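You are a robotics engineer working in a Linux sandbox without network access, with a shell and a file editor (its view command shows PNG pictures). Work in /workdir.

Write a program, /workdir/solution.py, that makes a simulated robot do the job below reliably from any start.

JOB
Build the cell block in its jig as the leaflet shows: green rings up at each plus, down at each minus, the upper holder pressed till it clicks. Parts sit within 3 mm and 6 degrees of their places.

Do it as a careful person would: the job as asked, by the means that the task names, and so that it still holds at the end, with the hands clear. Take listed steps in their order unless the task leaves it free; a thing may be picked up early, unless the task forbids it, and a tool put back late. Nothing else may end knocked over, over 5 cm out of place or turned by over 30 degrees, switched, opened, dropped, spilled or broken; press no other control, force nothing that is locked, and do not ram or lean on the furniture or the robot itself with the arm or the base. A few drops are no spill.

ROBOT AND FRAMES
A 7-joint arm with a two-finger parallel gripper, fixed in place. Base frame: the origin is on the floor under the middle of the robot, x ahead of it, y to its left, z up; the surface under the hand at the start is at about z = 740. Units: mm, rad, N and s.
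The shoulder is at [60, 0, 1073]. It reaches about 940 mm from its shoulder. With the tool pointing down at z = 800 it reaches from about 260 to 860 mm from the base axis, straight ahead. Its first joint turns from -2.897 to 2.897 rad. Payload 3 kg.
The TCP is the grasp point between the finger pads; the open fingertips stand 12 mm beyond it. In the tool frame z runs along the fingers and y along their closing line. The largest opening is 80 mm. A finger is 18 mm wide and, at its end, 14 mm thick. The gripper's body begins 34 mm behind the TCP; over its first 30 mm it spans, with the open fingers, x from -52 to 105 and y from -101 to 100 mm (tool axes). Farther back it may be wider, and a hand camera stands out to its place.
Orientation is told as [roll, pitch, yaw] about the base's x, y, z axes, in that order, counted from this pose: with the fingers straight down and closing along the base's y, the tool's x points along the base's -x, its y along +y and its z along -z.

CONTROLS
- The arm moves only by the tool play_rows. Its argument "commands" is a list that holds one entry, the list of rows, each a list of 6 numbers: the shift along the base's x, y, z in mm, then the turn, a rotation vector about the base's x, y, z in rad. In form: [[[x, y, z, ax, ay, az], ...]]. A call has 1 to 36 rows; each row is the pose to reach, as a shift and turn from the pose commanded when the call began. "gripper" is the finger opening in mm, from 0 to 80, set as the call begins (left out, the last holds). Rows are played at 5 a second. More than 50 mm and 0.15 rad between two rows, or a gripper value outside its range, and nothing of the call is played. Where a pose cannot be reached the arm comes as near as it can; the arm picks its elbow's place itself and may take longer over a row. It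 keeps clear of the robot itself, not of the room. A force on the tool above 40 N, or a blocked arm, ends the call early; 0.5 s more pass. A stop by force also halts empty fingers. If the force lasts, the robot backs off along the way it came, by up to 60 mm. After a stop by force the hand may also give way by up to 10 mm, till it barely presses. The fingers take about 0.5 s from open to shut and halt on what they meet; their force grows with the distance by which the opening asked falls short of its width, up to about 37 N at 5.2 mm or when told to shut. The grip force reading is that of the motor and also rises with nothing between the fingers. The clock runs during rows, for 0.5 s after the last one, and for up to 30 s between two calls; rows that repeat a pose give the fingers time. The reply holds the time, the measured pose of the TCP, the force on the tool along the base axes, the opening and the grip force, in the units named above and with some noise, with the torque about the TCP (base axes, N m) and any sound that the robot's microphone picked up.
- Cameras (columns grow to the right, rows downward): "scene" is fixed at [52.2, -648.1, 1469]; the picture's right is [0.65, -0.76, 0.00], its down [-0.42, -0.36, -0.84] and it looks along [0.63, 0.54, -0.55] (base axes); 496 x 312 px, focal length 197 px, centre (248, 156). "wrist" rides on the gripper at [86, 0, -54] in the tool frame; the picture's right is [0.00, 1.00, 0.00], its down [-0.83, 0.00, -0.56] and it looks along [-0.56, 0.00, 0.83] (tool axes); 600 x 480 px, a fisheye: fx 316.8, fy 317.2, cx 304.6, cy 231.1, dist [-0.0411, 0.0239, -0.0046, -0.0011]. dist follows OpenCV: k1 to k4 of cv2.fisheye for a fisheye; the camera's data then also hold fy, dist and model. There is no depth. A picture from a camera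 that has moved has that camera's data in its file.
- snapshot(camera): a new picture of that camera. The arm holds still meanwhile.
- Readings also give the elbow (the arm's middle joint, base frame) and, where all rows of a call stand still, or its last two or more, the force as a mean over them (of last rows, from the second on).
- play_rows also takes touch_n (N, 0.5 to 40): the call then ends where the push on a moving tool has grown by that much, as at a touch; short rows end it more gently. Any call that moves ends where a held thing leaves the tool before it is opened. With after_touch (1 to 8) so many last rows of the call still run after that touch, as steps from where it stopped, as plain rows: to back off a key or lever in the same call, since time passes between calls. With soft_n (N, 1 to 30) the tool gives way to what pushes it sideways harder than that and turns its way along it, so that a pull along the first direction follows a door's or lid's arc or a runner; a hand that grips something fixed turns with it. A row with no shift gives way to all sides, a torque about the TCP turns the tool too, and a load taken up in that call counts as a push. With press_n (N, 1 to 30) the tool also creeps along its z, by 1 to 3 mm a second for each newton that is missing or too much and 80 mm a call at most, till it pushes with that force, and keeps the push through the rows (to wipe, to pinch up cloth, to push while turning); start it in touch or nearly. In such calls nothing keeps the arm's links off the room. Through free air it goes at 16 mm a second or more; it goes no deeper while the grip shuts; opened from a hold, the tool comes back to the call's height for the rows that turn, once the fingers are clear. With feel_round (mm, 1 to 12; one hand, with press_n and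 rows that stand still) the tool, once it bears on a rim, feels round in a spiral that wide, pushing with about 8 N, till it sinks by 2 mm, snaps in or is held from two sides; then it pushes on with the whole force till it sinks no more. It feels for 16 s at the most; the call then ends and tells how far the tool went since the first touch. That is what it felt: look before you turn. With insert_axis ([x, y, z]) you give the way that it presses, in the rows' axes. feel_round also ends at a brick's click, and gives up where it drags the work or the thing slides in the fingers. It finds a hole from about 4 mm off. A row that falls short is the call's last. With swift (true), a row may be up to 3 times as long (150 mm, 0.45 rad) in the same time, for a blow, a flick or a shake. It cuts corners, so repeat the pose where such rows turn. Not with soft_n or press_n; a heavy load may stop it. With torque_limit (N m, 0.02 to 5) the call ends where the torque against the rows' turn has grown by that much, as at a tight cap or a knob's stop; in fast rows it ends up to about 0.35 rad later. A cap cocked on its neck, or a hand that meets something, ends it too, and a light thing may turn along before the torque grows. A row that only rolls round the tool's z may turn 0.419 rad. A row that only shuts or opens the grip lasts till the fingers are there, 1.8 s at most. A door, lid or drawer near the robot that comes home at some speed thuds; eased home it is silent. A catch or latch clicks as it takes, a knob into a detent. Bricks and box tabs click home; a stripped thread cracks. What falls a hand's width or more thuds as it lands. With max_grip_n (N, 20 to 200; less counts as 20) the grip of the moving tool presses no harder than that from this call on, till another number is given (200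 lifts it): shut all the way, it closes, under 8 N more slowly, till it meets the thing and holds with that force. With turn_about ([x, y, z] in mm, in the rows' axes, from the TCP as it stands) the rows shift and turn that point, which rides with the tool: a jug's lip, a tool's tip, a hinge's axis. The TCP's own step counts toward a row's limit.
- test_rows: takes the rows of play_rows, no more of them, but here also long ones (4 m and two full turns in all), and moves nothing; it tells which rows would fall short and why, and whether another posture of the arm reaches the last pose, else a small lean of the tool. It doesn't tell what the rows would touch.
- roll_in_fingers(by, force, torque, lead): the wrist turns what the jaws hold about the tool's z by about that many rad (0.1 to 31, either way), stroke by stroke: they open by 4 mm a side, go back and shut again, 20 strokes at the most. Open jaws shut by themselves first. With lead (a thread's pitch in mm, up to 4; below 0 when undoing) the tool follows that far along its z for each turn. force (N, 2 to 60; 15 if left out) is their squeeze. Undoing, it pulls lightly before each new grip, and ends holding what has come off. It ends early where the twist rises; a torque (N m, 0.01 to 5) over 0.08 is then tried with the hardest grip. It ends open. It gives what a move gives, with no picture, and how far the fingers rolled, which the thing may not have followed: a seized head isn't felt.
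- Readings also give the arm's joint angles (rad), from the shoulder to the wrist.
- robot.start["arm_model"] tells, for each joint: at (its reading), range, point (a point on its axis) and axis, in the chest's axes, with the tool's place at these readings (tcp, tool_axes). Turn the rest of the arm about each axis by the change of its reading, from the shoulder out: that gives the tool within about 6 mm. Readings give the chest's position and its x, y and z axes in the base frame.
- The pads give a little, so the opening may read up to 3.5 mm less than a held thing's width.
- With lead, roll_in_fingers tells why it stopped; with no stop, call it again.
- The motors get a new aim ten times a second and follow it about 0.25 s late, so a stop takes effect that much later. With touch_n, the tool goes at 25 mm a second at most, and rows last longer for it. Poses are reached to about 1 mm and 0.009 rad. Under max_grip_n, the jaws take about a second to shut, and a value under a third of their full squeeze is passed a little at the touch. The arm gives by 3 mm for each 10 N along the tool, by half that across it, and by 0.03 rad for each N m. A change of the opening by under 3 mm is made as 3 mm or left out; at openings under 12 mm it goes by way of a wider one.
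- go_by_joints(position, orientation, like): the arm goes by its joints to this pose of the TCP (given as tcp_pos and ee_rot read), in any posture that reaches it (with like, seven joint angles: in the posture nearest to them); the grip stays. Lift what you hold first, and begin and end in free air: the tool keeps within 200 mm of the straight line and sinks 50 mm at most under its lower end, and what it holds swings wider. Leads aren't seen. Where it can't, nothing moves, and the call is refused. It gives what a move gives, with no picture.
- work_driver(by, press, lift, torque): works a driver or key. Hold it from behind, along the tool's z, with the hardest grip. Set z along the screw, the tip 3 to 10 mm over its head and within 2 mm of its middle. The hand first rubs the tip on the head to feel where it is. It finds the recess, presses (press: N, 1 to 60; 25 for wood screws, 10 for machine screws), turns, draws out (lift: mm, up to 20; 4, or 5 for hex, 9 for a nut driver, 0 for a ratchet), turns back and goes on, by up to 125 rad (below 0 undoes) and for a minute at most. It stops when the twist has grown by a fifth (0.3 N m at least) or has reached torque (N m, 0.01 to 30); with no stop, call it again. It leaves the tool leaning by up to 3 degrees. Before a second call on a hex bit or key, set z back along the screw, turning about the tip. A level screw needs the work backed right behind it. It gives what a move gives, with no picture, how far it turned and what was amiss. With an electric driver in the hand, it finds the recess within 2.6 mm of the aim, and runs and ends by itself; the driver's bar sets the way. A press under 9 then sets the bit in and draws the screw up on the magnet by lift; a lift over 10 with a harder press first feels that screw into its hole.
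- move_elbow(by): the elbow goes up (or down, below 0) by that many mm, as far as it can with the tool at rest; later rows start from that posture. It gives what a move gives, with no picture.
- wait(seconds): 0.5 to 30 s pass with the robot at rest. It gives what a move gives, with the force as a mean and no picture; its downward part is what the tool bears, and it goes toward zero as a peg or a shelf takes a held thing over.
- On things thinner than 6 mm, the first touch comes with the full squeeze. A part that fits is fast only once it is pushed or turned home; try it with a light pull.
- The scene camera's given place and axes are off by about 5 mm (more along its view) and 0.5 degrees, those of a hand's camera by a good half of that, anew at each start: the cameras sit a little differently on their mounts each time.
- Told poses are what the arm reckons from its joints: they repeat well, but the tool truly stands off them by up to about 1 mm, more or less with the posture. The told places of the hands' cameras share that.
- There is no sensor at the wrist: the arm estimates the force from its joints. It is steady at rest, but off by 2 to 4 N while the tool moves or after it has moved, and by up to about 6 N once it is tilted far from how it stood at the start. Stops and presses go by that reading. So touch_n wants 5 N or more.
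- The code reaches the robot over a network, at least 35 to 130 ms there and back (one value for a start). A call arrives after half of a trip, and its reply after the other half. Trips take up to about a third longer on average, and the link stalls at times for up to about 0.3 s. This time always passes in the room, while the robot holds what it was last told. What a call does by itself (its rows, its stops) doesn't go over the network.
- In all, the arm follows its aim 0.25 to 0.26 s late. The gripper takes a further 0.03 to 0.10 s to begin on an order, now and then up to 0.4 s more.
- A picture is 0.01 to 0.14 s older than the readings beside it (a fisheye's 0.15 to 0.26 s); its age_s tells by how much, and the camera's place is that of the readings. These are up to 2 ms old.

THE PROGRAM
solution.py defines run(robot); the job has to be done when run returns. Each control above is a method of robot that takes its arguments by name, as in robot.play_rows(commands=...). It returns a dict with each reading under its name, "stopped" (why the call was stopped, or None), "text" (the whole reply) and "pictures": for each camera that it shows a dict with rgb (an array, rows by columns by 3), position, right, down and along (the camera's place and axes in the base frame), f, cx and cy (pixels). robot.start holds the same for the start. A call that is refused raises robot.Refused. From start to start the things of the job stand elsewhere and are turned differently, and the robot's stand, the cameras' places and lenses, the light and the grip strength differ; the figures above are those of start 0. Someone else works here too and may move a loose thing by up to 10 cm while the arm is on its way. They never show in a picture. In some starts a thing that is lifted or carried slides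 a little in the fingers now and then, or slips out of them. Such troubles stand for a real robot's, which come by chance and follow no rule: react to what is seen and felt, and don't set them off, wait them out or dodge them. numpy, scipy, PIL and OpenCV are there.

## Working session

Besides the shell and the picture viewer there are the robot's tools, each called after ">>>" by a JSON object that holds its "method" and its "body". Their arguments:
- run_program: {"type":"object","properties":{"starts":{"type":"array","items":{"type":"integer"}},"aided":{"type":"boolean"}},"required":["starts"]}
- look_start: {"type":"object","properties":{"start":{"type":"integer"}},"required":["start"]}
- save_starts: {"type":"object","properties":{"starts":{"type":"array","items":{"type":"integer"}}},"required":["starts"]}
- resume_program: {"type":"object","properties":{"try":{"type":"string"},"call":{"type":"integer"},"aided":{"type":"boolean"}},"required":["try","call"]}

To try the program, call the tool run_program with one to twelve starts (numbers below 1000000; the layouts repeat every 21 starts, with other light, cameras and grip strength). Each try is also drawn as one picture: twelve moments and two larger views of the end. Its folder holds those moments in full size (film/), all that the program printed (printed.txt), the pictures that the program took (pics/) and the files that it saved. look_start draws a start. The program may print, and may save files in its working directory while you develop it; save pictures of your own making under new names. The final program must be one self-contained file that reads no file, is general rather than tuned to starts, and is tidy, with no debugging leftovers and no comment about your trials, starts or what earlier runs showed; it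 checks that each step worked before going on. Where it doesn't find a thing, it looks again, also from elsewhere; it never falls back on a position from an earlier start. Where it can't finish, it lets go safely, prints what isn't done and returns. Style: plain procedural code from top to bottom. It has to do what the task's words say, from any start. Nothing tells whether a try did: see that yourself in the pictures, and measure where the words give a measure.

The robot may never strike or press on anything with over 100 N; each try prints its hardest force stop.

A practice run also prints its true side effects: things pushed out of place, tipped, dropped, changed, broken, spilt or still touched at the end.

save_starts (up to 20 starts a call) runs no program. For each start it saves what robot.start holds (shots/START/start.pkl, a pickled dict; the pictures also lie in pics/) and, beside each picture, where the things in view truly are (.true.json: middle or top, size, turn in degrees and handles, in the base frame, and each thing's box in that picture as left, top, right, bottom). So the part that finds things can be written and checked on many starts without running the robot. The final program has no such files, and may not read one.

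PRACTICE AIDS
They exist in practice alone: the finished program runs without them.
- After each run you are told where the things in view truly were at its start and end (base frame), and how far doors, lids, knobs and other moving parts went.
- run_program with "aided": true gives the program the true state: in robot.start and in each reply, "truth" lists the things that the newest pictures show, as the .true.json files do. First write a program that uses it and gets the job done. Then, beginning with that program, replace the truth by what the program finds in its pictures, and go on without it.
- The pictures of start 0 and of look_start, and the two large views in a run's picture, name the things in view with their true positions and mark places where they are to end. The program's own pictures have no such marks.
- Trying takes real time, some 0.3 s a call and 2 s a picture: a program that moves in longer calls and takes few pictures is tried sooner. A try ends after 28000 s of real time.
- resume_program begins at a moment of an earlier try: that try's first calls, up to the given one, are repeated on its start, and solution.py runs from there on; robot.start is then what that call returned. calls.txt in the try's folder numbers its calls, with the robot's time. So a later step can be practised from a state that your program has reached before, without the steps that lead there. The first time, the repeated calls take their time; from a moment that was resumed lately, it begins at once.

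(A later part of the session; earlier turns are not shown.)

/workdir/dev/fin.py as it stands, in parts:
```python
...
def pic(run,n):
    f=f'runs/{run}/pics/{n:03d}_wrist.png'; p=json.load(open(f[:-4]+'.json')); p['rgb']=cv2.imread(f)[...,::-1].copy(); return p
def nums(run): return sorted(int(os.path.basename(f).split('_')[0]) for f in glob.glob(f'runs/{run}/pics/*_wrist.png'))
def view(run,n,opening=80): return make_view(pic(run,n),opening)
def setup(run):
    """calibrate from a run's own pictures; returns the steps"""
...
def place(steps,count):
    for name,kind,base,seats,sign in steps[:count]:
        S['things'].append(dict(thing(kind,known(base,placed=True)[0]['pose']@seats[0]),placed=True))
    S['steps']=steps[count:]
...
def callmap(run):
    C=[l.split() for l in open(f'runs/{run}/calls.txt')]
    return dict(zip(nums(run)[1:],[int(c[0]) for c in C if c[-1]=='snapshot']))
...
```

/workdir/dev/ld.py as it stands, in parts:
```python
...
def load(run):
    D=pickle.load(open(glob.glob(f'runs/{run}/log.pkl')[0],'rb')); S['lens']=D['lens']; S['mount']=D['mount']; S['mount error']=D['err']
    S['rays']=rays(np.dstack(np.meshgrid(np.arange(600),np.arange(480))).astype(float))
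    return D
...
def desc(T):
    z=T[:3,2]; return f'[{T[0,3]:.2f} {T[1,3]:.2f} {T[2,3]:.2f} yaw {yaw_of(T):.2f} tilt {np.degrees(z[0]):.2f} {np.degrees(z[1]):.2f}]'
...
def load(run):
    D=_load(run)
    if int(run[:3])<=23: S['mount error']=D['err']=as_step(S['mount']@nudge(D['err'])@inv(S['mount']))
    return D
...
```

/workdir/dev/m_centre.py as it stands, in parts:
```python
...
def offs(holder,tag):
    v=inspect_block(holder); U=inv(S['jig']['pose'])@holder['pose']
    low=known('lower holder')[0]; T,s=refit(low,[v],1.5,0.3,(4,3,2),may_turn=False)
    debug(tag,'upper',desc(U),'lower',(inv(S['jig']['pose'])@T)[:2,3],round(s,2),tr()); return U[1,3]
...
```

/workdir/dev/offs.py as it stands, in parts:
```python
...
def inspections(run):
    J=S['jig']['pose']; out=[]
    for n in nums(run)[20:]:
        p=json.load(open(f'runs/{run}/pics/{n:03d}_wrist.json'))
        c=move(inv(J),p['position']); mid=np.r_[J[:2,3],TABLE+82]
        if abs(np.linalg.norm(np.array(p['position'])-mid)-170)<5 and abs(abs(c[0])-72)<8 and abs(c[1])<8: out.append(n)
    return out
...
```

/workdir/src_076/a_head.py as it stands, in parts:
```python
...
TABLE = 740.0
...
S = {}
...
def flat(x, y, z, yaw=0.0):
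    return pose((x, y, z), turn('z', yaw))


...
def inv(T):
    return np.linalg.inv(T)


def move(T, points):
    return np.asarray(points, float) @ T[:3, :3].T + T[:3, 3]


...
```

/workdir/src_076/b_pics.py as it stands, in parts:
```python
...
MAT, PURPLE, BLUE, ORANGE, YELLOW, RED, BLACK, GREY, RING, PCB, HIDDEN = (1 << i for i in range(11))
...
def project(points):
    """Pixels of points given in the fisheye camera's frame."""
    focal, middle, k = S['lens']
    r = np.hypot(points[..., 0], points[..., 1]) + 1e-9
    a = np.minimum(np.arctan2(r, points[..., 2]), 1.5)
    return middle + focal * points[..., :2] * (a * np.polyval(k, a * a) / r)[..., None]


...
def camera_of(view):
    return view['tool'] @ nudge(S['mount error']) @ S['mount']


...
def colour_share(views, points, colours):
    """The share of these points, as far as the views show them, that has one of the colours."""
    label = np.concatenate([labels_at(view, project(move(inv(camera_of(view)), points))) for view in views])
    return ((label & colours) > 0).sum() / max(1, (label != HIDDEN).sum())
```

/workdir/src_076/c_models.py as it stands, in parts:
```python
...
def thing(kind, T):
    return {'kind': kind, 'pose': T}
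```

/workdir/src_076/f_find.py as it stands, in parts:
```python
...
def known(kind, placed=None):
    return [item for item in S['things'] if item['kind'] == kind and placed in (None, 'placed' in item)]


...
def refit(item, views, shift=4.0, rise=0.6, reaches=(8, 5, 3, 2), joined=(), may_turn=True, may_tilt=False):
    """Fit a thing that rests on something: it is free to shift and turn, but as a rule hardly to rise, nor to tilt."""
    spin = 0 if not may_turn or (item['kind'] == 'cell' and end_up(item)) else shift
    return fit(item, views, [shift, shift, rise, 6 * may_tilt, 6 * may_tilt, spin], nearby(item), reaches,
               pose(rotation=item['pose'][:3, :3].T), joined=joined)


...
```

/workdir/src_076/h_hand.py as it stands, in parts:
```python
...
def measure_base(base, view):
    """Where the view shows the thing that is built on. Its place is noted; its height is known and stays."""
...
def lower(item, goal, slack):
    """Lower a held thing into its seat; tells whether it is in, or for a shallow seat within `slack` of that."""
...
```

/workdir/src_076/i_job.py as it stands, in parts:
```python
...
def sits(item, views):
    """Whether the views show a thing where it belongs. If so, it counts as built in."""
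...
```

View /workdir/dev/a.png

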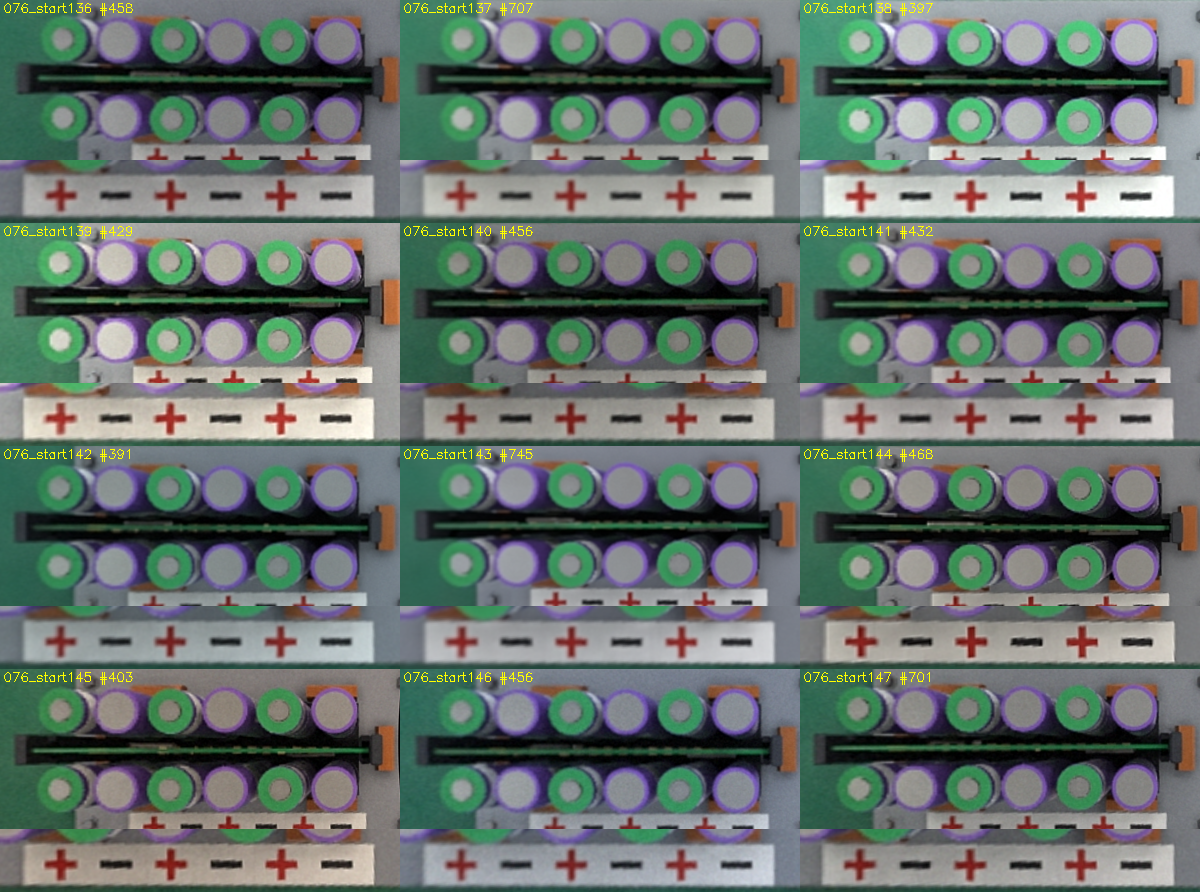

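View /workdir/runs/076_start136/film.png

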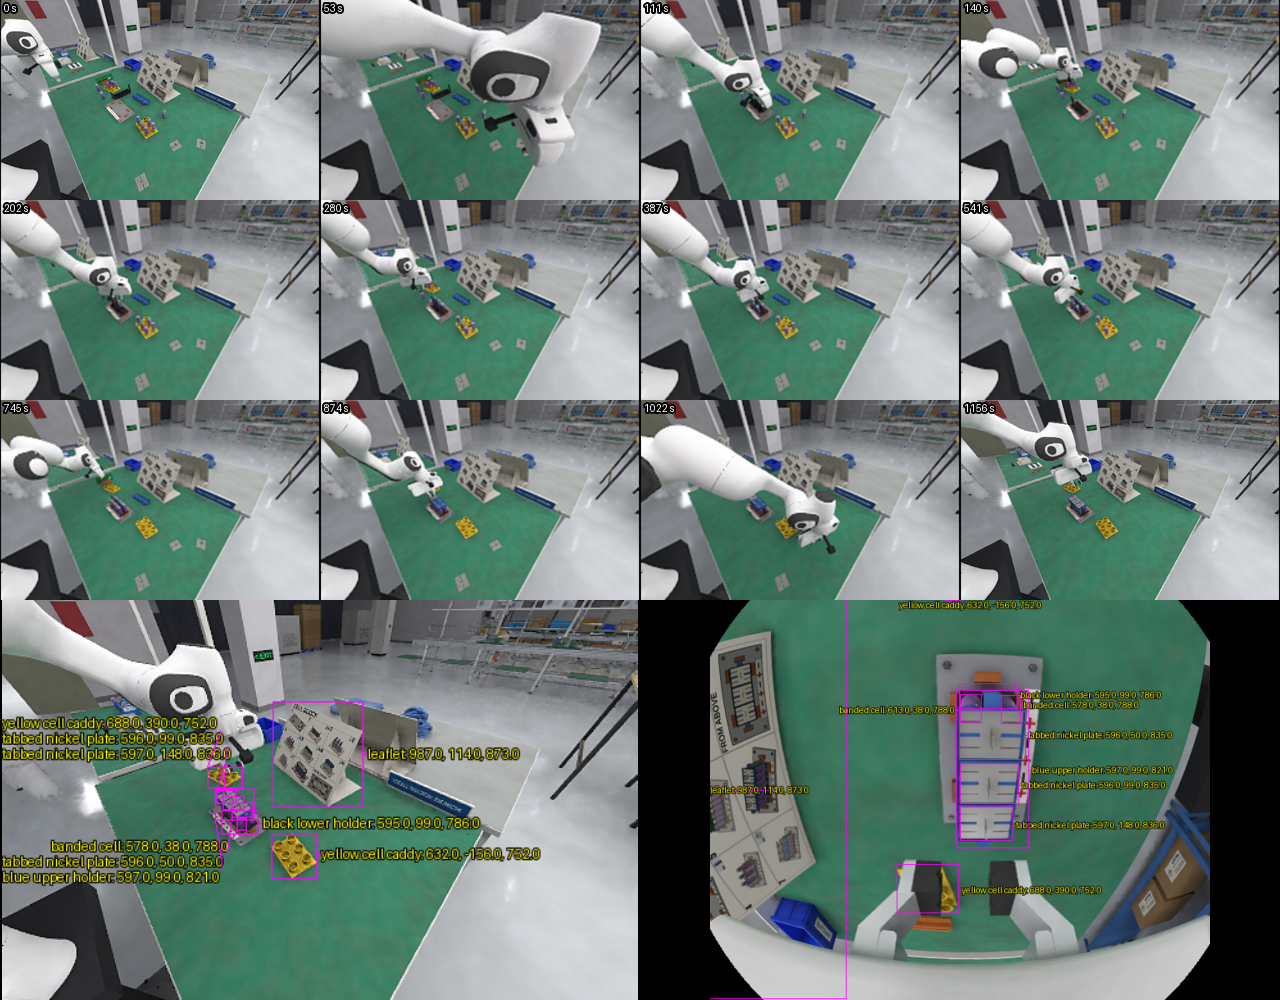

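```bash
cd /workdir; cat dev/fin.py; cat dev/offs.py; sed -n '470,530p' runs/076_start136/calls.txt | cut -c1-150; ls runs/076_start136/pics | grep png | tail -60 | tr '\n' ' '
```

```text
exec(open('/workdir/dev/ld.py').read())
import zlib
def pic(run,n):
    f=f'runs/{run}/pics/{n:03d}_wrist.png'; p=json.load(open(f[:-4]+'.json')); p['rgb']=cv2.imread(f)[...,::-1].copy(); return p
def nums(run): return sorted(int(os.path.basename(f).split('_')[0]) for f in glob.glob(f'runs/{run}/pics/*_wrist.png'))
def view(run,n,opening=80): return make_view(pic(run,n),opening)
def setup(run):
    """calibrate from a run's own pictures; returns the steps"""
    p=pic(run,0); cam=camera_pose(p)
    D=pickle.load(open(glob.glob('runs/062_start105/log.pkl')[0],'rb'))
    tool=cam@inv(D['mount']); learn_camera(p,tool); S['tool']=S['aim']=tool
    S.update(held=None,latched=False,tried=[],surveys=0)
    N=nums(run); it=iter(N[1:])
    globals()['look_from']=lambda T,**k: view(run,next(it))
    jig=S['jig']=find_jig(view(run,0)); steps=leaflet_steps(read_marks(jig,calibrate(jig))); jig['placed']=True; S['things']=[jig]
    return steps
def place(steps,count):
    for name,kind,base,seats,sign in steps[:count]:
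        S['things'].append(dict(thing(kind,known(base,placed=True)[0]['pose']@seats[0]),placed=True))
    S['steps']=steps[count:]
def stock(run,first):
    it=iter([n for n in nums(run) if n>=first]); globals()['look_from']=lambda T,**k: view(run,next(it)); globals()['straighten_arm']=lambda:None
    take_stock()
    for t in S['things']:
        if 'placed' not in t: print(t['kind'],desc(t['pose']))
def save(run,call):
    open(f'runs/{run}/state_{call}.pkl','wb').write(zlib.compress(pickle.dumps({k:v for k,v in S.items() if k not in('robot','rays','clouds','survey')}|{'survey':[dict(v,rgb=None) for v in S['survey']]})))
def callmap(run):
    C=[l.split() for l in open(f'runs/{run}/calls.txt')]
    return dict(zip(nums(run)[1:],[int(c[0]) for c in C if c[-1]=='snapshot']))
def restore(run,call):
    S.update(pickle.loads(zlib.decompress(open(f'runs/{run}/state_{call}.pkl','rb').read())))
    S['rays']=rays(np.dstack(np.meshgrid(np.arange(600),np.arange(480))).astype(float))
import sys
exec(open('/workdir/dev/fin.py').read())
debug=lambda *a:None
def inspections(run):
    J=S['jig']['pose']; out=[]
    for n in nums(run)[20:]:
        p=json.load(open(f'runs/{run}/pics/{n:03d}_wrist.json'))
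        c=move(inv(J),p['position']); mid=np.r_[J[:2,3],TABLE+82]
        if abs(np.linalg.norm(np.array(p['position'])-mid)-170)<5 and abs(abs(c[0])-72)<8 and abs(c[1])<8: out.append(n)
    return out
def measure(run):
    S.pop('gain',None); steps=setup(run); J0=S['jig']['pose']; N=inspections(run); line=[]
    place(steps,14); base=list(S['things'])
    lower=known('lower holder')[0]
    last=None
    for n in N:
        v=view(run,n)
        pts=move(J0,[(u,w,76) for u in np.linspace(-70,70,30) for w in np.linspace(-28,28,12)])
        if colour_share([v],pts,BLUE)<0.12 and colour_share([v],pts,RING)>0.05: first=n
        else: last=n
    v=view(run,first)
    J,_=refit(S['jig'],[v],1.0,0.3,(5,3,2),may_turn=False)
    T,s=refit(lower,[v],1.0,0.5,(6,4,3,2),known('cell'))
    line.append('cells %s'%(inv(J)@T)[:2,3].round(1))
    up=thing('upper holder',lower['pose']@flat(0,0,62.6)); S['things'].append(up)
    v=view(run,last)
    plates=[thing('plate',up['pose']@flat(u,0,11.7)) for u in POCKETS]
    up['pose'],s=refit(up,[v],1.5,0.5,(6,4,3,2))
    J,_=refit(S['jig'],[v],1.0,0.3,(5,3,2),may_turn=False)
    U=inv(J)@up['pose']
    line.append('upper %s yaw %.1f tilt %s'%(U[:2,3].round(1),yaw_of(U),np.degrees(U[:2,2]).round(1)))
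    line.append('jig %s'%(inv(J0)@J)[:2,3].round(1))
    ve=view(run,nums(run)[-1],12)
    for u in POCKETS:
        p=thing('plate',levelled(up['pose'],up['pose'][2,3])@flat(u,0,11.7))
        T,s=refit(p,[v],1.5,0.5,(4,3,2))
        line.append('%s(%.1f)'%(((inv(J)@T)[:2,3]-(u,0)).round(1),s))
    print(run,' | '.join(line),flush=True)
for b in sys.argv[1:]:
    for run in sorted(os.path.basename(d) for d in glob.glob(f'runs/{b}_start*')):
        try: measure(run)
        except Exception as e: print(run,'ERR',repr(e)[:80])
470 910.1 s snapshot
471 913.3 s play_rows
472 913.5 s snapshot
473 916.7 s play_rows
474 916.8 s snapshot
475 919.9 s play_rows
476 920.0 s snapshot
477 922.6 s play_rows
478 922.8 s snapshot
479 925.4 s play_rows
480 925.5 s snapshot
481 928.2 s play_rows
482 928.3 s snapshot
483 931.0 s play_rows
484 931.1 s snapshot
485 948.7 s play_rows
486 948.9 s snapshot
487 952.9 s play_rows
488 953.0 s snapshot
489 957.1 s play_rows
490 957.2 s snapshot
491 959.8 s play_rows
492 963.9 s play_rows
493 968.9 s go_by_joints
494 975.1 s play_rows
495 975.3 s snapshot
496 979.1 s play_rows
497 979.2 s snapshot
498 983.3 s play_rows
499 983.4 s snapshot
500 993.2 s play_rows
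501 993.3 s snapshot
502 997.3 s play_rows
503 997.5 s snapshot
504 1001.5 s play_rows
505 1001.6 s snapshot
506 1006.4 s play_rows
507 1009.4 s go_by_joints
508 1013.8 s play_rows
509 1014.0 s snapshot
510 1019.6 s play_rows
511 1019.7 s snapshot
512 1022.1 s play_rows
513 1022.3 s snapshot
514 1023.9 s play_rows
515 1026.5 s play_rows
516 1028.6 s play_rows
517 1034.0 s play_rows
518 1034.1 s snapshot
519 1037.4 s play_rows
520 1037.5 s snapshot
521 1040.7 s play_rows
522 1040.9 s snapshot
523 1044.1 s play_rows
524 1044.2 s snapshot
525 1047.1 s play_rows
526 1047.2 s snapshot
527 1049.9 s play_rows
528 1050.0 s snapshot
529 1052.7 s play_rows
530 1052.8 s snapshot
420_wrist.png 422_wrist.png 424_wrist.png 441_wrist.png 452_wrist.png 456_wrist.png 458_wrist.png 460_wrist.png 462_wrist.png 468_wrist.png 480_wrist.png 482_wrist.png 484_wrist.png 486_wrist.png 492_wrist.png 504_wrist.png 506_wrist.png 508_wrist.png 510_wrist.png 512_wrist.png 517_wrist.png 519_wrist.png 521_wrist.png 523_wrist.png 526_wrist.png 528_wrist.png 530_wrist.png 532_wrist.png 534_wrist.png 536_wrist.png 538_wrist.png 540_wrist.png 546_wrist.png 548_wrist.png 550_wrist.png 552_wrist.png 554_wrist.png 556_wrist.png 560_wrist.png 562_wrist.png 565_wrist.png 570_wrist.png 572_wrist.png 574_wrist.png 576_wrist.png 578_wrist.png 580_wrist.png 582_wrist.png 584_wrist.png 586_wrist.png 588_wrist.png 590_wrist.png 593_wrist.png 599_wrist.png 610_wrist.png 612_wrist.png 614_wrist.png 616_wrist.png 627_wrist.png 638_wrist.png 
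```

```bash
cd /workdir; cat > /tmp/t.py <<'EOF'
exec(open('/workdir/dev/fin.py').read())
debug=lambda *a:None
run='076_start136'
steps=setup(run); J0=S['jig']['pose']; print('jig',desc(J0))
cm=callmap(run)
N=[n for n in nums(run) if n>=480]
print([(n,cm[n]) for n in N])
place(steps,15)
up=known('upper holder')[0]
tiles=[]
for n in N:
    p=json.load(open(f'runs/{run}/pics/{n:03d}_wrist.json'))
    d=np.linalg.norm(np.array(p['position'])-np.r_[J0[:2,3],TABLE+82])
    if d<300:
        v=view(run,n)
        px=project(move(inv(camera_of(v))@J0,[(-49,0,76)]))[0].astype(int)
        x,y=np.clip(px,(90,90),(510,390))
        im=cv2.resize(pic(run,n)['rgb'][y-90:y+90,x-90:x+90,::-1],None,fx=1.6,fy=1.6,interpolation=cv2.INTER_CUBIC)
        cv2.putText(im,f'{n} call {cm[n]}',(3,14),0,.5,(0,255,255),1); tiles.append(im)
tiles=tiles[:20]
while len(tiles)%5: tiles.append(tiles[0]*0)
cv2.imwrite('dev/b.png',np.vstack([np.hstack(tiles[i:i+5]) for i in range(0,len(tiles),5)]))
EOF
python /tmp/t.py
```

```text
jig [596.11 98.86 748.43 yaw -90.14 tilt -0.06 -0.02]
[(480, 432), (482, 434), (484, 436), (486, 438), (492, 444), (504, 455), (506, 457), (508, 459), (510, 461), (512, 463), (517, 468), (519, 470), (521, 472), (523, 474), (526, 476), (528, 478), (530, 480), (532, 482), (534, 484), (536, 486), (538, 488), (540, 490), (546, 495), (548, 497), (550, 499), (552, 501), (554, 503), (556, 505), (560, 509), (562, 511), (565, 513), (570, 518), (572, 520), (574, 522), (576, 524), (578, 526), (580, 528), (582, 530), (584, 532), (586, 534), (588, 536), (590, 538), (593, 540), (599, 546), (610, 557), (612, 559), (614, 561), (616, 563), (627, 573), (638, 584)]
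```

View /workdir/dev/b.png

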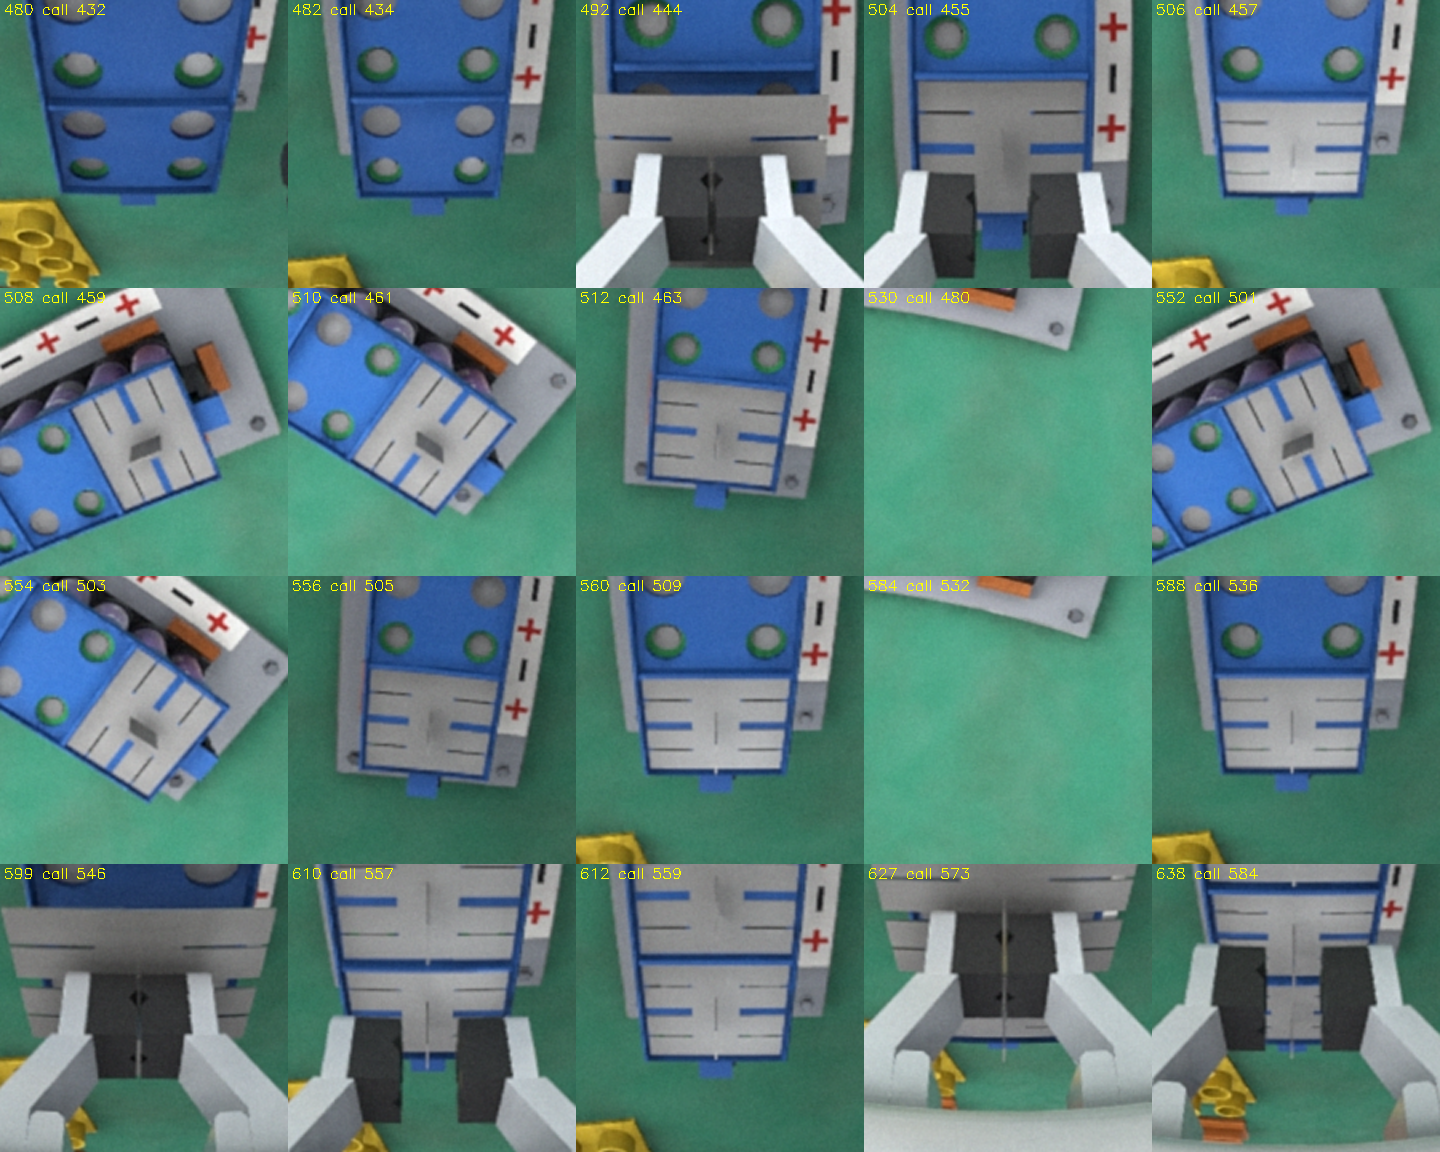

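```bash
cd /workdir; cat > /tmp/t.py <<'EOF'
exec(open('/workdir/dev/fin.py').read())
import io
run='076_start136'
_d=debug
debug=lambda *a:None
steps=setup(run); J0=S['jig']['pose']
place(steps,15)
up=known('upper holder')[0]
debug=lambda *a: print(*[np.round(x,2) if isinstance(x,np.ndarray) else x for x in a])
print(up['pose'][:3,3])
T=measure_base(up,view(run,482)); print(desc(T))
def test(ns,ops):
    p=thing('plate',up['pose']@flat(-49,0,11.7))
    print(ns, sits(p,[view(run,n,o) for n,o in zip(ns,ops)]))
test([504],[12])
T=measure_base(up,view(run,506)); print(desc(T))
test([504,506,508,510,512],[12,80,80,80,80])
test([508,510,512],[80]*3)
test([552,554,556],[80]*3)
for ns in ([508,510,512],[552,554,556]):
    V=[view(run,n) for n in ns]
    p=thing('plate',up['pose']@flat(-49,0,11.7))
    T,s=refit(p,V,2.0,2.0,may_tilt=True); print('plate',desc(T),s)
    T,s=refit(up,V,2.0,2.0,may_tilt=True); print('upper',desc(T),s)
    T,s=refit(S['jig'],V,2.0,2.0,may_tilt=False); print('jig',desc(T),s)
EOF
python /tmp/t.py
```

```text
[596.05  98.84 812.83]
base [ 0.2   1.9   1.76  0.   -0.   -0.38] 0.97
[597.94 98.63 814.59 yaw -90.52 tilt -0.06 -0.02]
placed [0.35 0.5  1.81] [-0.   -0.   -0.05] 0.87
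[504] True
base [-0.   -0.07  1.67 -0.   -0.   -0.03] 0.98
[597.87 98.64 814.50 yaw -90.55 tilt -0.00 0.00]
placed [ 0.12 -0.43  3.27] [-0.    0.   -0.02] 0.83
[504, 506, 508, 510, 512] False
placed [ 0.09 -0.53  3.45] [-0.    0.   -0.01] 0.95
[508, 510, 512] False
placed [-0.64 -0.19  2.97] [-0.    0.   -0.02] 0.96
[552, 554, 556] False
plate [598.43 147.11 828.10 yaw -90.54 tilt 0.56 0.56] 0.9523809523809523
upper [597.62 98.52 814.51 yaw -90.54 tilt 1.63 -0.08] 0.9191374663072777
jig [596.30 98.79 748.66 yaw -90.10 tilt -0.06 -0.02] 0.8711340206185567
plate [597.64 147.41 827.80 yaw -90.54 tilt 1.06 0.51] 0.9624060150375939
upper [596.96 98.90 813.74 yaw -90.51 tilt 1.60 -0.16] 0.9153439153439153
jig [595.42 99.19 747.98 yaw -90.08 tilt -0.06 -0.02] 0.8726790450928382
```

```bash
cd /workdir; cat > /tmp/t.py <<'EOF'
src=open('/workdir/dev/offs.py').read().split('def measure')[0]
exec(src)
for run in sorted(os.path.basename(d) for d in glob.glob('runs/076_start*')):
    S.pop('gain',None); steps=setup(run); J0=S['jig']['pose']; N=inspections(run)
    place(steps,14); lower=known('lower holder')[0]; firsts=[]; lasts=[]
    for n in N:
        v=view(run,n)
        pts=move(J0,[(u,w,76) for u in np.linspace(-70,70,30) for w in np.linspace(-28,28,12)])
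        (firsts if colour_share([v],pts,BLUE)<0.12 and colour_share([v],pts,RING)>0.05 else lasts).append(n)
    v=view(run,firsts[-1])
    T,s=refit(lower,[v],1.0,2.0,(6,4,3,2),known('cell'))
    line='cells dz %.1f'%(T[2,3]-lower['pose'][2,3])
    up=thing('upper holder',lower['pose']@flat(0,0,62.6)); S['things'].append(up)
    for n in [n for n in lasts if n>firsts[-1]][:2]:
        T,s=refit(up,[view(run,n)],2.0,2.0,(6,4,3,2),may_tilt=True)
        U=inv(up['pose'])@T
        line+=' | up dz %.1f tilt %s %.2f'%(U[2,3],np.degrees(U[:2,2]).round(1),s)
    print(run,J0[:3,3].round(1),S['mount error'].round(1),line,flush=True)
EOF
python /tmp/t.py; sed -n '405,436p' runs/076_start136/calls.txt | tr '\n' ';'
```

```text
076_start136 [596.1  98.9 748.4] [-0.5 -0.7 -4.8 -0.   0.1 -0.1] cells dz 1.0 | up dz 2.2 tilt [-0.4  0. ] 0.98 | up dz 2.1 tilt [-0.4  0.4] 0.99
076_start137 [595.9 149.5 748.4] [-3.4  0.3 -0.3 -0.2  0.4 -0.2] cells dz 1.0 | up dz 0.6 tilt [-0.4  0.1] 1.00 | up dz 0.7 tilt [-0.4 -0.3] 1.00
076_start138 [594.8 101.3 748.6] [-2.5  0.9 -0.8 -0.4  0.6 -0.3] cells dz 0.9 | up dz 0.9 tilt [-0.4  0.3] 0.99 | up dz 0.9 tilt [-0.4 -0.1] 1.00
076_start139 [595.1 100.4 748.3] [ 4.7  0.9 -4.5 -0.   0.3 -0.1] cells dz 0.9 | up dz 1.4 tilt [-0.5  0. ] 0.94 | up dz 1.3 tilt [-0.5  0.1] 0.90
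076_start140 [594.2 151.  748. ] [-2.2  4.2 -2.5 -0.1  0.2  0. ] cells dz 1.6 | up dz 1.3 tilt [-0.5  0.4] 0.98 | up dz 1.1 tilt [-0.4  0.2] 0.97
076_start141 [ 561.9 -278.3  748.2] [ 2.8 -1.4 -4.3 -0.3  0.  -0.1] cells dz 1.2 | up dz 1.3 tilt [-0.5 -0. ] 0.89 | up dz 1.2 tilt [-0.5  0. ] 0.89
076_start142 [594.4 100.1 748.1] [-1.5  0.2 -3.4 -0.   0.2  0.4] cells dz 1.3 | up dz 0.7 tilt [-0.3  0.4] 0.96 | up dz 0.9 tilt [-0.4  0. ] 0.98
076_start143 [595.3 201.4 748.4] [-2.  -1.5 -0.8 -0.1 -0.  -0.2] cells dz 0.9 | up dz 0.9 tilt [-0.4  0.2] 0.99 | up dz 0.9 tilt [-0.4  0.2] 1.00
076_start144 [594.1 149.7 748. ] [ 0.   1.2 -2.6 -0.3  0.3 -0. ] cells dz 1.5 | up dz 1.3 tilt [-0.6  0.1] 0.97 | up dz 1.3 tilt [-0.6  0.2] 1.00
076_start145 [593.7 100.7 747.9] [-3.1 -1.1 -0.8 -0.2  0.  -0.2] cells dz 1.4 | up dz 1.3 tilt [-0.5  0. ] 0.99 | up dz 1.4 tilt [-0.5  0.2] 0.99
076_start146 [594.6  99.5 748.3] [-0.7 -3.  -4.2 -0.2  0.5 -0.1] cells dz 1.1 | up dz 0.8 tilt [-0.4 -0. ] 0.98 | up dz 1.0 tilt [-0.4  0. ] 0.98
076_start147 [594.1 150.3 747.9] [-1.9 -0.  -3.2 -0.1  0.3  0.1] cells dz 2.1 | up dz 1.3 tilt [-0.6  0.6] 0.98 | up dz 1.2 tilt [-0.4  0.3] 0.99
405 796.2 s snapshot;406 797.7 s play_rows;407 799.5 s play_rows;408 800.8 s play_rows;409 800.9 s snapshot;410 803.2 s play_rows;411 803.4 s snapshot;412 807.7 s play_rows;413 807.8 s snapshot;414 810.3 s play_rows;415 810.4 s snapshot;416 812.5 s play_rows;417 814.8 s play_rows;418 816.4 s play_rows;419 818.2 s play_rows;420 822.3 s play_rows;421 822.4 s snapshot;422 826.5 s play_rows;423 828.2 s play_rows;424 829.4 s play_rows;425 830.6 s play_rows;426 831.9 s play_rows;427 833.1 s play_rows;428 835.7 s play_rows;429 837.7 s play_rows;430 839.6 s play_rows;431 840.8 s play_rows;432 840.9 s snapshot;433 843.4 s play_rows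;434 843.5 s snapshot;435 849.6 s play_rows;436 849.8 s snapshot;
```

```bash
cd /workdir; f=$(ls shots/*/pics/*.true.json shots/*/*.true.json 2>/dev/null | head -1); head -c 700 $f; echo; cat runs/076_start136/printed.txt; cat dev/press_stats.py | head -30; grep -h "^\[.*\] \(down\|resting\|press\)" runs/062_start105/full.txt | tail -12
```

```text
{"time_s": 0.0, "things": [{"name": "black lower holder", "centre": [749.0, 282.0, 776.0], "size": [166.0, 60.0, 73.0], "yaw": 16.0, "tilt": 0, "foot_top_z": [740.0, 813.0], "box": [200, 138, 219, 159]}, {"name": "green sensing board", "centre": [703.0, 608.0, 781.0], "size": [154.0, 7.0, 66.0], "yaw": -15.0, "tilt": 0, "foot_top_z": [748.0, 814.0], "box": [164, 129, 186, 142]}, {"name": "banded cell", "centre": [726.0, -148.0, 781.0], "size": [21.0, 21.0, 70.0], "yaw": 20.0, "tilt": 0, "foot_top_z": [746.0, 816.0], "box": [255, 169, 259, 179]}, {"name": "banded cell", "centre": [644.0, -8.0, 775.0], "size": [21.0, 21.0, 70.0], "yaw": 143.0, "tilt": 0, "foot_top_z": [740.0, 810.0], "box": [2
nickel plate 1: the plate does not sit in its place
nickel plate 2: the plate is not where it was
The cell block is built.
import re,glob,sys,numpy as np
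np.set_printoptions(precision=1,suppress=True,linewidth=200,floatmode='fixed')
num=lambda s:np.array([float(x) for x in re.findall(r'-?\d+\.?\d*',s)])
for b in sys.argv[1:]:
  for f in sorted(glob.glob(f'runs/{b}_start*/full.txt')):
    L=open(f).read().split('\n'); k=[i for i,l in enumerate(L) if '] resting' in l]
    if not k:
        print(f[5:-9],'no press'); continue
    k=k[-1]; rest=num(L[k].split('resting')[1])[:3]; P=[];pl=None
    for l in L[k+1:]:
        if '] press' in l: P.append(num(l.split('press')[1]))
        if '] placed' in l: pl=num(l.split('placed')[1])[:3]; break
    if not P or pl is None: continue
    P=np.array(P)
    print(f[5:-9].ljust(13),'rest',rest[:2],'end',pl[:2],'F %4.1f'%P[:,6].max(),'x',P[:,1],'y',P[:,2])
[294 p65] down [ 0.   -0.42  1.28  0.21 -0.16  0.22] [-0.7, -0.9, -1.1]
[341 p72] down [ 0.81  0.13 -0.02  0.18 -0.11 -0.07] [0.0, -3.0, 2.3]
[368 p78] down [ 0.69 -0.68 -3.34  0.34 -0.23 -0.03] [-1.1, -0.3, 1.5]
[372 p79] resting [ 0.44 -0.23  4.71] 0.86
[379 p79] press 3 [ 0.53 -0.14  5.28] [-2.9, -0.5, 4.3]
[380 p79] press 1 [ 0.43 -0.14  5.18] [-2.4, -0.7, 8.3]
[381 p79] press -1 [ 0.43 -0.14  5.08] [-3.7, -1.2, 12.8]
[382 p79] press -3 [ 0.73 -0.44  4.48] [-4.8, -1.5, 14.8]
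[383 p79] press -5 [ 0.43 -0.34  0.78] [-1.1, -0.3, 9.2]
[405 p84] down [-0.07 -0.22 -0.25  0.2  -0.34 -0.06] [0.7, 0.8, 3.5]
[432 p89] down [ 0.06 -0.36 -0.34  0.08  0.15 -0.01] [0.3, -0.4, 2.8]
[456 p94] down [ 0.21 -0.08  0.45 -0.21  0.15  0.02] [-0.5, 1.0, 0.6]
```

```bash
cd /workdir; cat > solution.py <<'EOF'
def run(robot):
    print(robot.start.get('heard'), robot.start['text'][:900])
    for t in robot.snapshot(camera='wrist').get('truth', []):
        print({k: v for k, v in t.items() if k != 'box'})
EOF
```

```text
(no output)
```

>>> {"method": "resume_program", "body": {"try": "076_start136", "call": 428, "aided": true}}

```text
start 136: the program ran to its end; ended at 836 s after 1 calls; force stops 0; side effects: wj upper is still touched; picture: runs/077_start136/film.png
truly, at the start (base frame, mm): black lower holder middle [704.0, 246.0, 776.0], turned -2.0 degrees; green sensing board middle [699.0, 540.0, 781.0], turned -1.0 degrees; banded cell middle [655.0, -160.0, 781.0], turned 10.0 degrees; banded cell middle [609.0, -152.0, 781.0], turned -37.0 degrees; banded cell middle [647.0, -205.0, 781.0], turned 104.0 degrees; banded cell middle [602.0, -198.0, 781.0], turned 57.0 degrees; banded cell middle [768.0, -178.0, 775.0], turned -66.0 degrees; banded cell middle [572.0, 308.0, 775.0], turned -106.0 degrees; banded cell middle [617.0, -107.0, 781.0], turned -131.0 degrees; banded cell middle [720.0, 350.0, 781.0], turned -157.0 degrees; banded cell middle [711.0, 395.0, 781.0], turned 109.0 degrees; banded cell middle [591.0, 446.0, 775.0], turned 151.0 degrees; banded cell middle [666.0, 386.0, 781.0], turned 62.0 degrees; banded cell middle [702.0, 440.0, 781.0], turned 15.0 degrees; tabbed nickel plate middle [440.0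, -353.0, 750.0], turned 164.0 degrees; tabbed nickel plate middle [772.0, -451.0, 750.0], turned -67.0 degrees
truly, at the end (base frame, mm): black lower holder middle [595.0, 99.0, 786.0], turned -90.0 degrees; banded cell middle [579.0, 161.0, 788.0], turned 10.0 degrees; banded cell middle [578.0, 62.0, 788.0], turned -52.0 degrees; banded cell middle [578.0, 136.0, 788.0], turned -149.0 degrees; banded cell middle [578.0, 87.0, 788.0], turned 163.0 degrees; banded cell middle [614.0, 111.0, 788.0], turned -36.0 degrees; banded cell middle [578.0, 112.0, 788.0], turned -137.0 degrees; banded cell middle [578.0, 38.0, 788.0], turned -27.0 degrees; banded cell middle [613.0, 87.0, 788.0], turned -126.0 degrees; banded cell middle [614.0, 161.0, 788.0], turned 169.0 degrees; banded cell middle [613.0, 62.0, 788.0], turned 122.0 degrees; banded cell middle [613.0, 38.0, 788.0], turned 91.0 degrees; banded cell middle [614.0, 136.0, 788.0], turned 43.0 degrees; tabbed nickel plate middle [440.0, -353.0, 750.0], turned 164.0 degrees; tabbed nickel plate middle [772.0, -451.0, 750.0], turned -67.0 degrees; tabbed nickel plate middle [668.0, -356.0, 750.0], turned 72.0 degrees
 0.492, -1.353]
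elbow: [257.1, 28.8, 1332.0]
joints allow a turn about the tool's z of: [4.189, -2.967]
chest position: [-0.0, 0.1, 1073.0]
chest axes: [[1.0, 0.0, 0.0001], [0.0, 1.0, 0.0], [-0.0001, 0.0, 1.0]]
heard: snap
{'name': 'black lower holder', 'centre': [595.0, 99.0, 786.0], 'size': [166.0, 60.0, 73.0], 'yaw': -90.0, 'tilt': 0, 'foot_top_z': [750.0, 823.0]}
{'name': 'green sensing board', 'centre': [595.0, 99.0, 785.0], 'size': [154.0, 7.0, 66.0], 'yaw': 90.0, 'tilt': 0, 'foot_top_z': [752.0, 818.0]}
{'name': 'banded cell', 'centre': [579.0, 161.0, 788.0], 'size': [21.0, 21.0, 70.0], 'yaw': 10.0, 'tilt': 1, 'foot_top_z': [752.0, 823.0]}
{'name': 'banded cell', 'centre': [578.0, 62.0, 788.0], 'size': [21.0, 21.0, 70.0], 'yaw': -52.0, 'tilt': 1, 'foot_top_z': [752.0, 823.0]}
{'name': 'banded cell', 'centre': [578.0, 136.0, 788.0], 'size': [21.0, 21.0, 70.0], 'yaw': -149.0, 'tilt': 179, 'foot_top_z': [752.0, 823.0]}
{'name': 'banded cell', 'centre': [578.0, 87.0, 788.0], 'size': [21.0, 21.0, 70.0], 'yaw': 163.0, 'tilt': 179, 'foot_top_z': [752.0, 823.0]}
{'name': 'banded cell', 'centre': [614.0, 111.0, 788.0], 'size': [21.0, 21.0, 70.0], 'yaw': -36.0, 'tilt': 1, 'foot_top_z': [752.0, 823.0]}
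{'name': 'banded cell', 'centre': [578.0, 112.0, 788.0], 'size': [21.0, 21.0, 70.0], 'yaw': -137.0, 'tilt': 1, 'foot_top_z': [752.0, 823.0]}
{'name': 'banded cell', 'centre': [578.0, 38.0, 788.0], 'size': [21.0, 21.0, 70.0], 'yaw': -27.0, 'tilt': 179, 'foot_top_z': [752.0, 823.0]}
{'name': 'banded cell', 'centre': [613.0, 87.0, 788.0], 'size': [21.0, 21.0, 70.0], 'yaw': -126.0, 'tilt': 179, 'foot_top_z': [752.0, 823.0]}
{'name': 'banded cell', 'centre': [614.0, 161.0, 788.0], 'size': [21.0, 21.0, 70.0], 'yaw': 169.0, 'tilt': 1, 'foot_top_z': [752.0, 823.0]}
{'name': 'banded cell', 'centre': [613.0, 62.0, 788.0], 'size': [21.0, 21.0, 70.0], 'yaw': 122.0, 'tilt': 1, 'foot_top_z': [752.0, 823.0]}
{'name': 'banded cell', 'centre': [613.0, 38.0, 788.0], 'size': [21.0, 21.0, 70.0], 'yaw': 91.0, 'tilt': 179, 'foot_top_z': [752.0, 823.0]}
{'name': 'banded cell', 'centre': [614.0, 136.0, 788.0], 'size': [21.0, 21.0, 70.0], 'yaw': 43.0, 'tilt': 179, 'foot_top_z': [752.0, 823.0]}
{'name': 'tabbed nickel plate', 'centre': [440.0, -353.0, 750.0], 'size': [45.0, 54.0, 20.0], 'yaw': 164.0, 'tilt': 0, 'foot_top_z': [740.0, 760.0]}
{'name': 'tabbed nickel plate', 'centre': [772.0, -451.0, 750.0], 'size': [45.0, 54.0, 20.0], 'yaw': -67.0, 'tilt': 0, 'foot_top_z': [740.0, 760.0]}
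```

>>> {"method": "resume_program", "body": {"try": "076_start136", "call": 587, "aided": true}}

```text
start 136: the program ran to its end; ended at 1158 s after 1 calls; force stops 0; side effects: none; picture: runs/078_start136/film.png
truly, at the start (base frame, mm): black lower holder middle [704.0, 246.0, 776.0], turned -2.0 degrees; green sensing board middle [699.0, 540.0, 781.0], turned -1.0 degrees; banded cell middle [655.0, -160.0, 781.0], turned 10.0 degrees; banded cell middle [609.0, -152.0, 781.0], turned -37.0 degrees; banded cell middle [647.0, -205.0, 781.0], turned 104.0 degrees; banded cell middle [602.0, -198.0, 781.0], turned 57.0 degrees; banded cell middle [768.0, -178.0, 775.0], turned -66.0 degrees; banded cell middle [572.0, 308.0, 775.0], turned -106.0 degrees; banded cell middle [617.0, -107.0, 781.0], turned -131.0 degrees; banded cell middle [720.0, 350.0, 781.0], turned -157.0 degrees; banded cell middle [711.0, 395.0, 781.0], turned 109.0 degrees; banded cell middle [591.0, 446.0, 775.0], turned 151.0 degrees; banded cell middle [666.0, 386.0, 781.0], turned 62.0 degrees; banded cell middle [702.0, 440.0, 781.0], turned 15.0 degrees; tabbed nickel plate middle [440.0, -353.0, 750.0], turned 164.0 degrees; tabbed nickel plate middle [772.0, -451.0, 750.0], turned -67.0 degrees
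truly, at the end (base frame, mm): black lower holder middle [595.0, 99.0, 786.0], turned -90.0 degrees; banded cell middle [578.0, 38.0, 788.0], turned -27.0 degrees; banded cell middle [613.0, 38.0, 788.0], turned 91.0 degrees; tabbed nickel plate middle [596.0, 50.0, 836.0], turned -90.0 degrees; tabbed nickel plate middle [597.0, 148.0, 836.0], turned -90.0 degrees; tabbed nickel plate middle [597.0, 99.0, 836.0], turned 90.0 degrees; blue upper holder middle [597.0, 99.0, 821.0], turned -90.0 degrees; yellow cell caddy middle [632.0, -156.0, 752.0], turned -100.0 degrees; leaflet middle [987.0, 114.0, 873.0], turned -97.0 degrees; yellow cell caddy middle [688.0, 390.0, 752.0], turned -79.0 degrees
None t: 1157.3
tcp_pos: [617.8, 51.3, 979.5]
ee_rot: [-0.009, -0.002, 1.569]
contact_force: [2.2, -0.7, -1.8]
torque: [0.03, 0.17, 0.14]
opening: 19.8
gripper_force: 0.1
joint angles: [-0.208, 0.147, 0.305, 2.143, -0.058, 0.852, -1.436]
elbow: [187.0, -1.0, 1373.9]
joints allow a turn about the tool's z of: [3.491, -2.269]
chest position: [0.1, 0.1, 1073.0]
chest axes: [[1.0, 0.0, 0.0], [0.0, 1.0, 0.0], [0.0, 0.0, 1.0]]
{'name': 'black lower holder', 'centre': [595.0, 99.0, 786.0], 'size': [166.0, 60.0, 73.0], 'yaw': -90.0, 'tilt': 0, 'foot_top_z': [750.0, 823.0]}
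{'name': 'banded cell', 'centre': [578.0, 38.0, 788.0], 'size': [21.0, 21.0, 70.0], 'yaw': -27.0, 'tilt': 179, 'foot_top_z': [752.0, 823.0]}
{'name': 'banded cell', 'centre': [613.0, 38.0, 788.0], 'size': [21.0, 21.0, 70.0], 'yaw': 91.0, 'tilt': 179, 'foot_top_z': [752.0, 823.0]}
{'name': 'tabbed nickel plate', 'centre': [596.0, 50.0, 836.0], 'size': [45.0, 54.0, 20.0], 'yaw': -90.0, 'tilt': 0, 'foot_top_z': [825.0, 846.0]}
{'name': 'tabbed nickel plate', 'centre': [597.0, 148.0, 836.0], 'size': [45.0, 54.0, 20.0], 'yaw': -90.0, 'tilt': 0, 'foot_top_z': [825.0, 846.0]}
{'name': 'tabbed nickel plate', 'centre': [597.0, 99.0, 836.0], 'size': [45.0, 54.0, 20.0], 'yaw': 90.0, 'tilt': 0, 'foot_top_z': [825.0, 846.0]}
{'name': 'blue upper holder', 'centre': [597.0, 99.0, 821.0], 'size': [173.0, 60.0, 15.0], 'yaw': -90.0, 'tilt': 0, 'foot_top_z': [814.0, 829.0]}
{'name': 'yellow cell caddy', 'centre': [632.0, -156.0, 752.0], 'size': [132.0, 86.0, 24.0], 'yaw': -100.0, 'tilt': 0, 'foot_top_z': [740.0, 764.0]}
{'name': 'leaflet', 'centre': [987.0, 114.0, 873.0], 'size': [420.0, 193.0, 265.0], 'yaw': -97.0, 'tilt': 0, 'foot_top_z': [740.0, 1005.0]}
{'name': 'yellow cell caddy', 'centre': [688.0, 390.0, 752.0], 'size': [132.0, 86.0, 24.0], 'yaw': -79.0, 'tilt': 0, 'foot_top_z': [740.0, 764.0]}
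```

```bash
cd /workdir; cp dev/final_076.py solution.py
```

```text
(no output)
```

```bash
cd /workdir; cat > /tmp/t.py <<'EOF'
import re,glob,numpy as np
num=lambda s:[float(x) for x in re.findall(r'-?\d+\.?\d*',s)]
rows=[]
for f in sorted(glob.glob('runs/0[4-7]*_start*/full.txt')):
    step=None; base=[]
    for l in open(f):
        if '] STEP' in l: step=l.split('STEP')[1].strip(); base=[]
        if step and step.startswith('nickel'):
            if '] base' in l: base.append(num(l.split('base')[1])[2])
            if '] placed' in l:
                x=num(l.split('placed')[1])
                if x[-1]>0.4 and base: rows.append((f[5:-9],step[-1],x[0],x[1],x[2],base[0],base[-1]))
A=np.array([r[2:] for r in rows]); print(len(A))
print('dz pct',np.percentile(A[:,2],[0,5,50,90,95,99,100]).round(2))
print('base pct',np.percentile(A[:,3],[0,5,50,90,95,99,100]).round(2))
print('diff pct',np.percentile(A[:,2]-A[:,3],[0,5,50,90,95,99,100]).round(2), np.corrcoef(A[:,2],A[:,3])[0,1])
for r in rows:
    if r[4]>1.6: print(r)
EOF
python /tmp/t.py
```

```text
133
dz pct [-0.17 -0.03  0.63  1.43  2.32  3.05  4.6 ]
base pct [-0.44 -0.12  0.49  0.9   1.    1.11  1.17]
diff pct [-1.01 -0.73  0.19  1.24  2.26  2.99  4.55] -0.33638551112047566
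('060_start96', '2', 0.49, -0.34, 2.34, 0.5, 0.38)
('071_start90', '2', 0.27, -1.65, 4.6, 0.05, -0.17)
('071_start90', '2', 0.03, -1.26, 3.16, 0.05, -0.15)
('073_start90', '2', -0.44, -1.37, 2.52, 0.07, 0.07)
('073_start90', '2', -0.37, -1.73, 2.36, 0.07, 0.07)
('074_start90', '2', -0.42, -1.38, 2.81, 0.07, 0.07)
('074_start90', '2', -0.14, -1.79, 2.31, 0.07, 0.07)
('074_start90', '2', 0.91, -1.52, 2.29, -0.44, -0.35)
('075_start90', '2', -0.47, -1.34, 2.65, 0.1, 0.1)
('075_start90', '2', -0.4, -1.73, 2.3, 0.1, 0.1)
```

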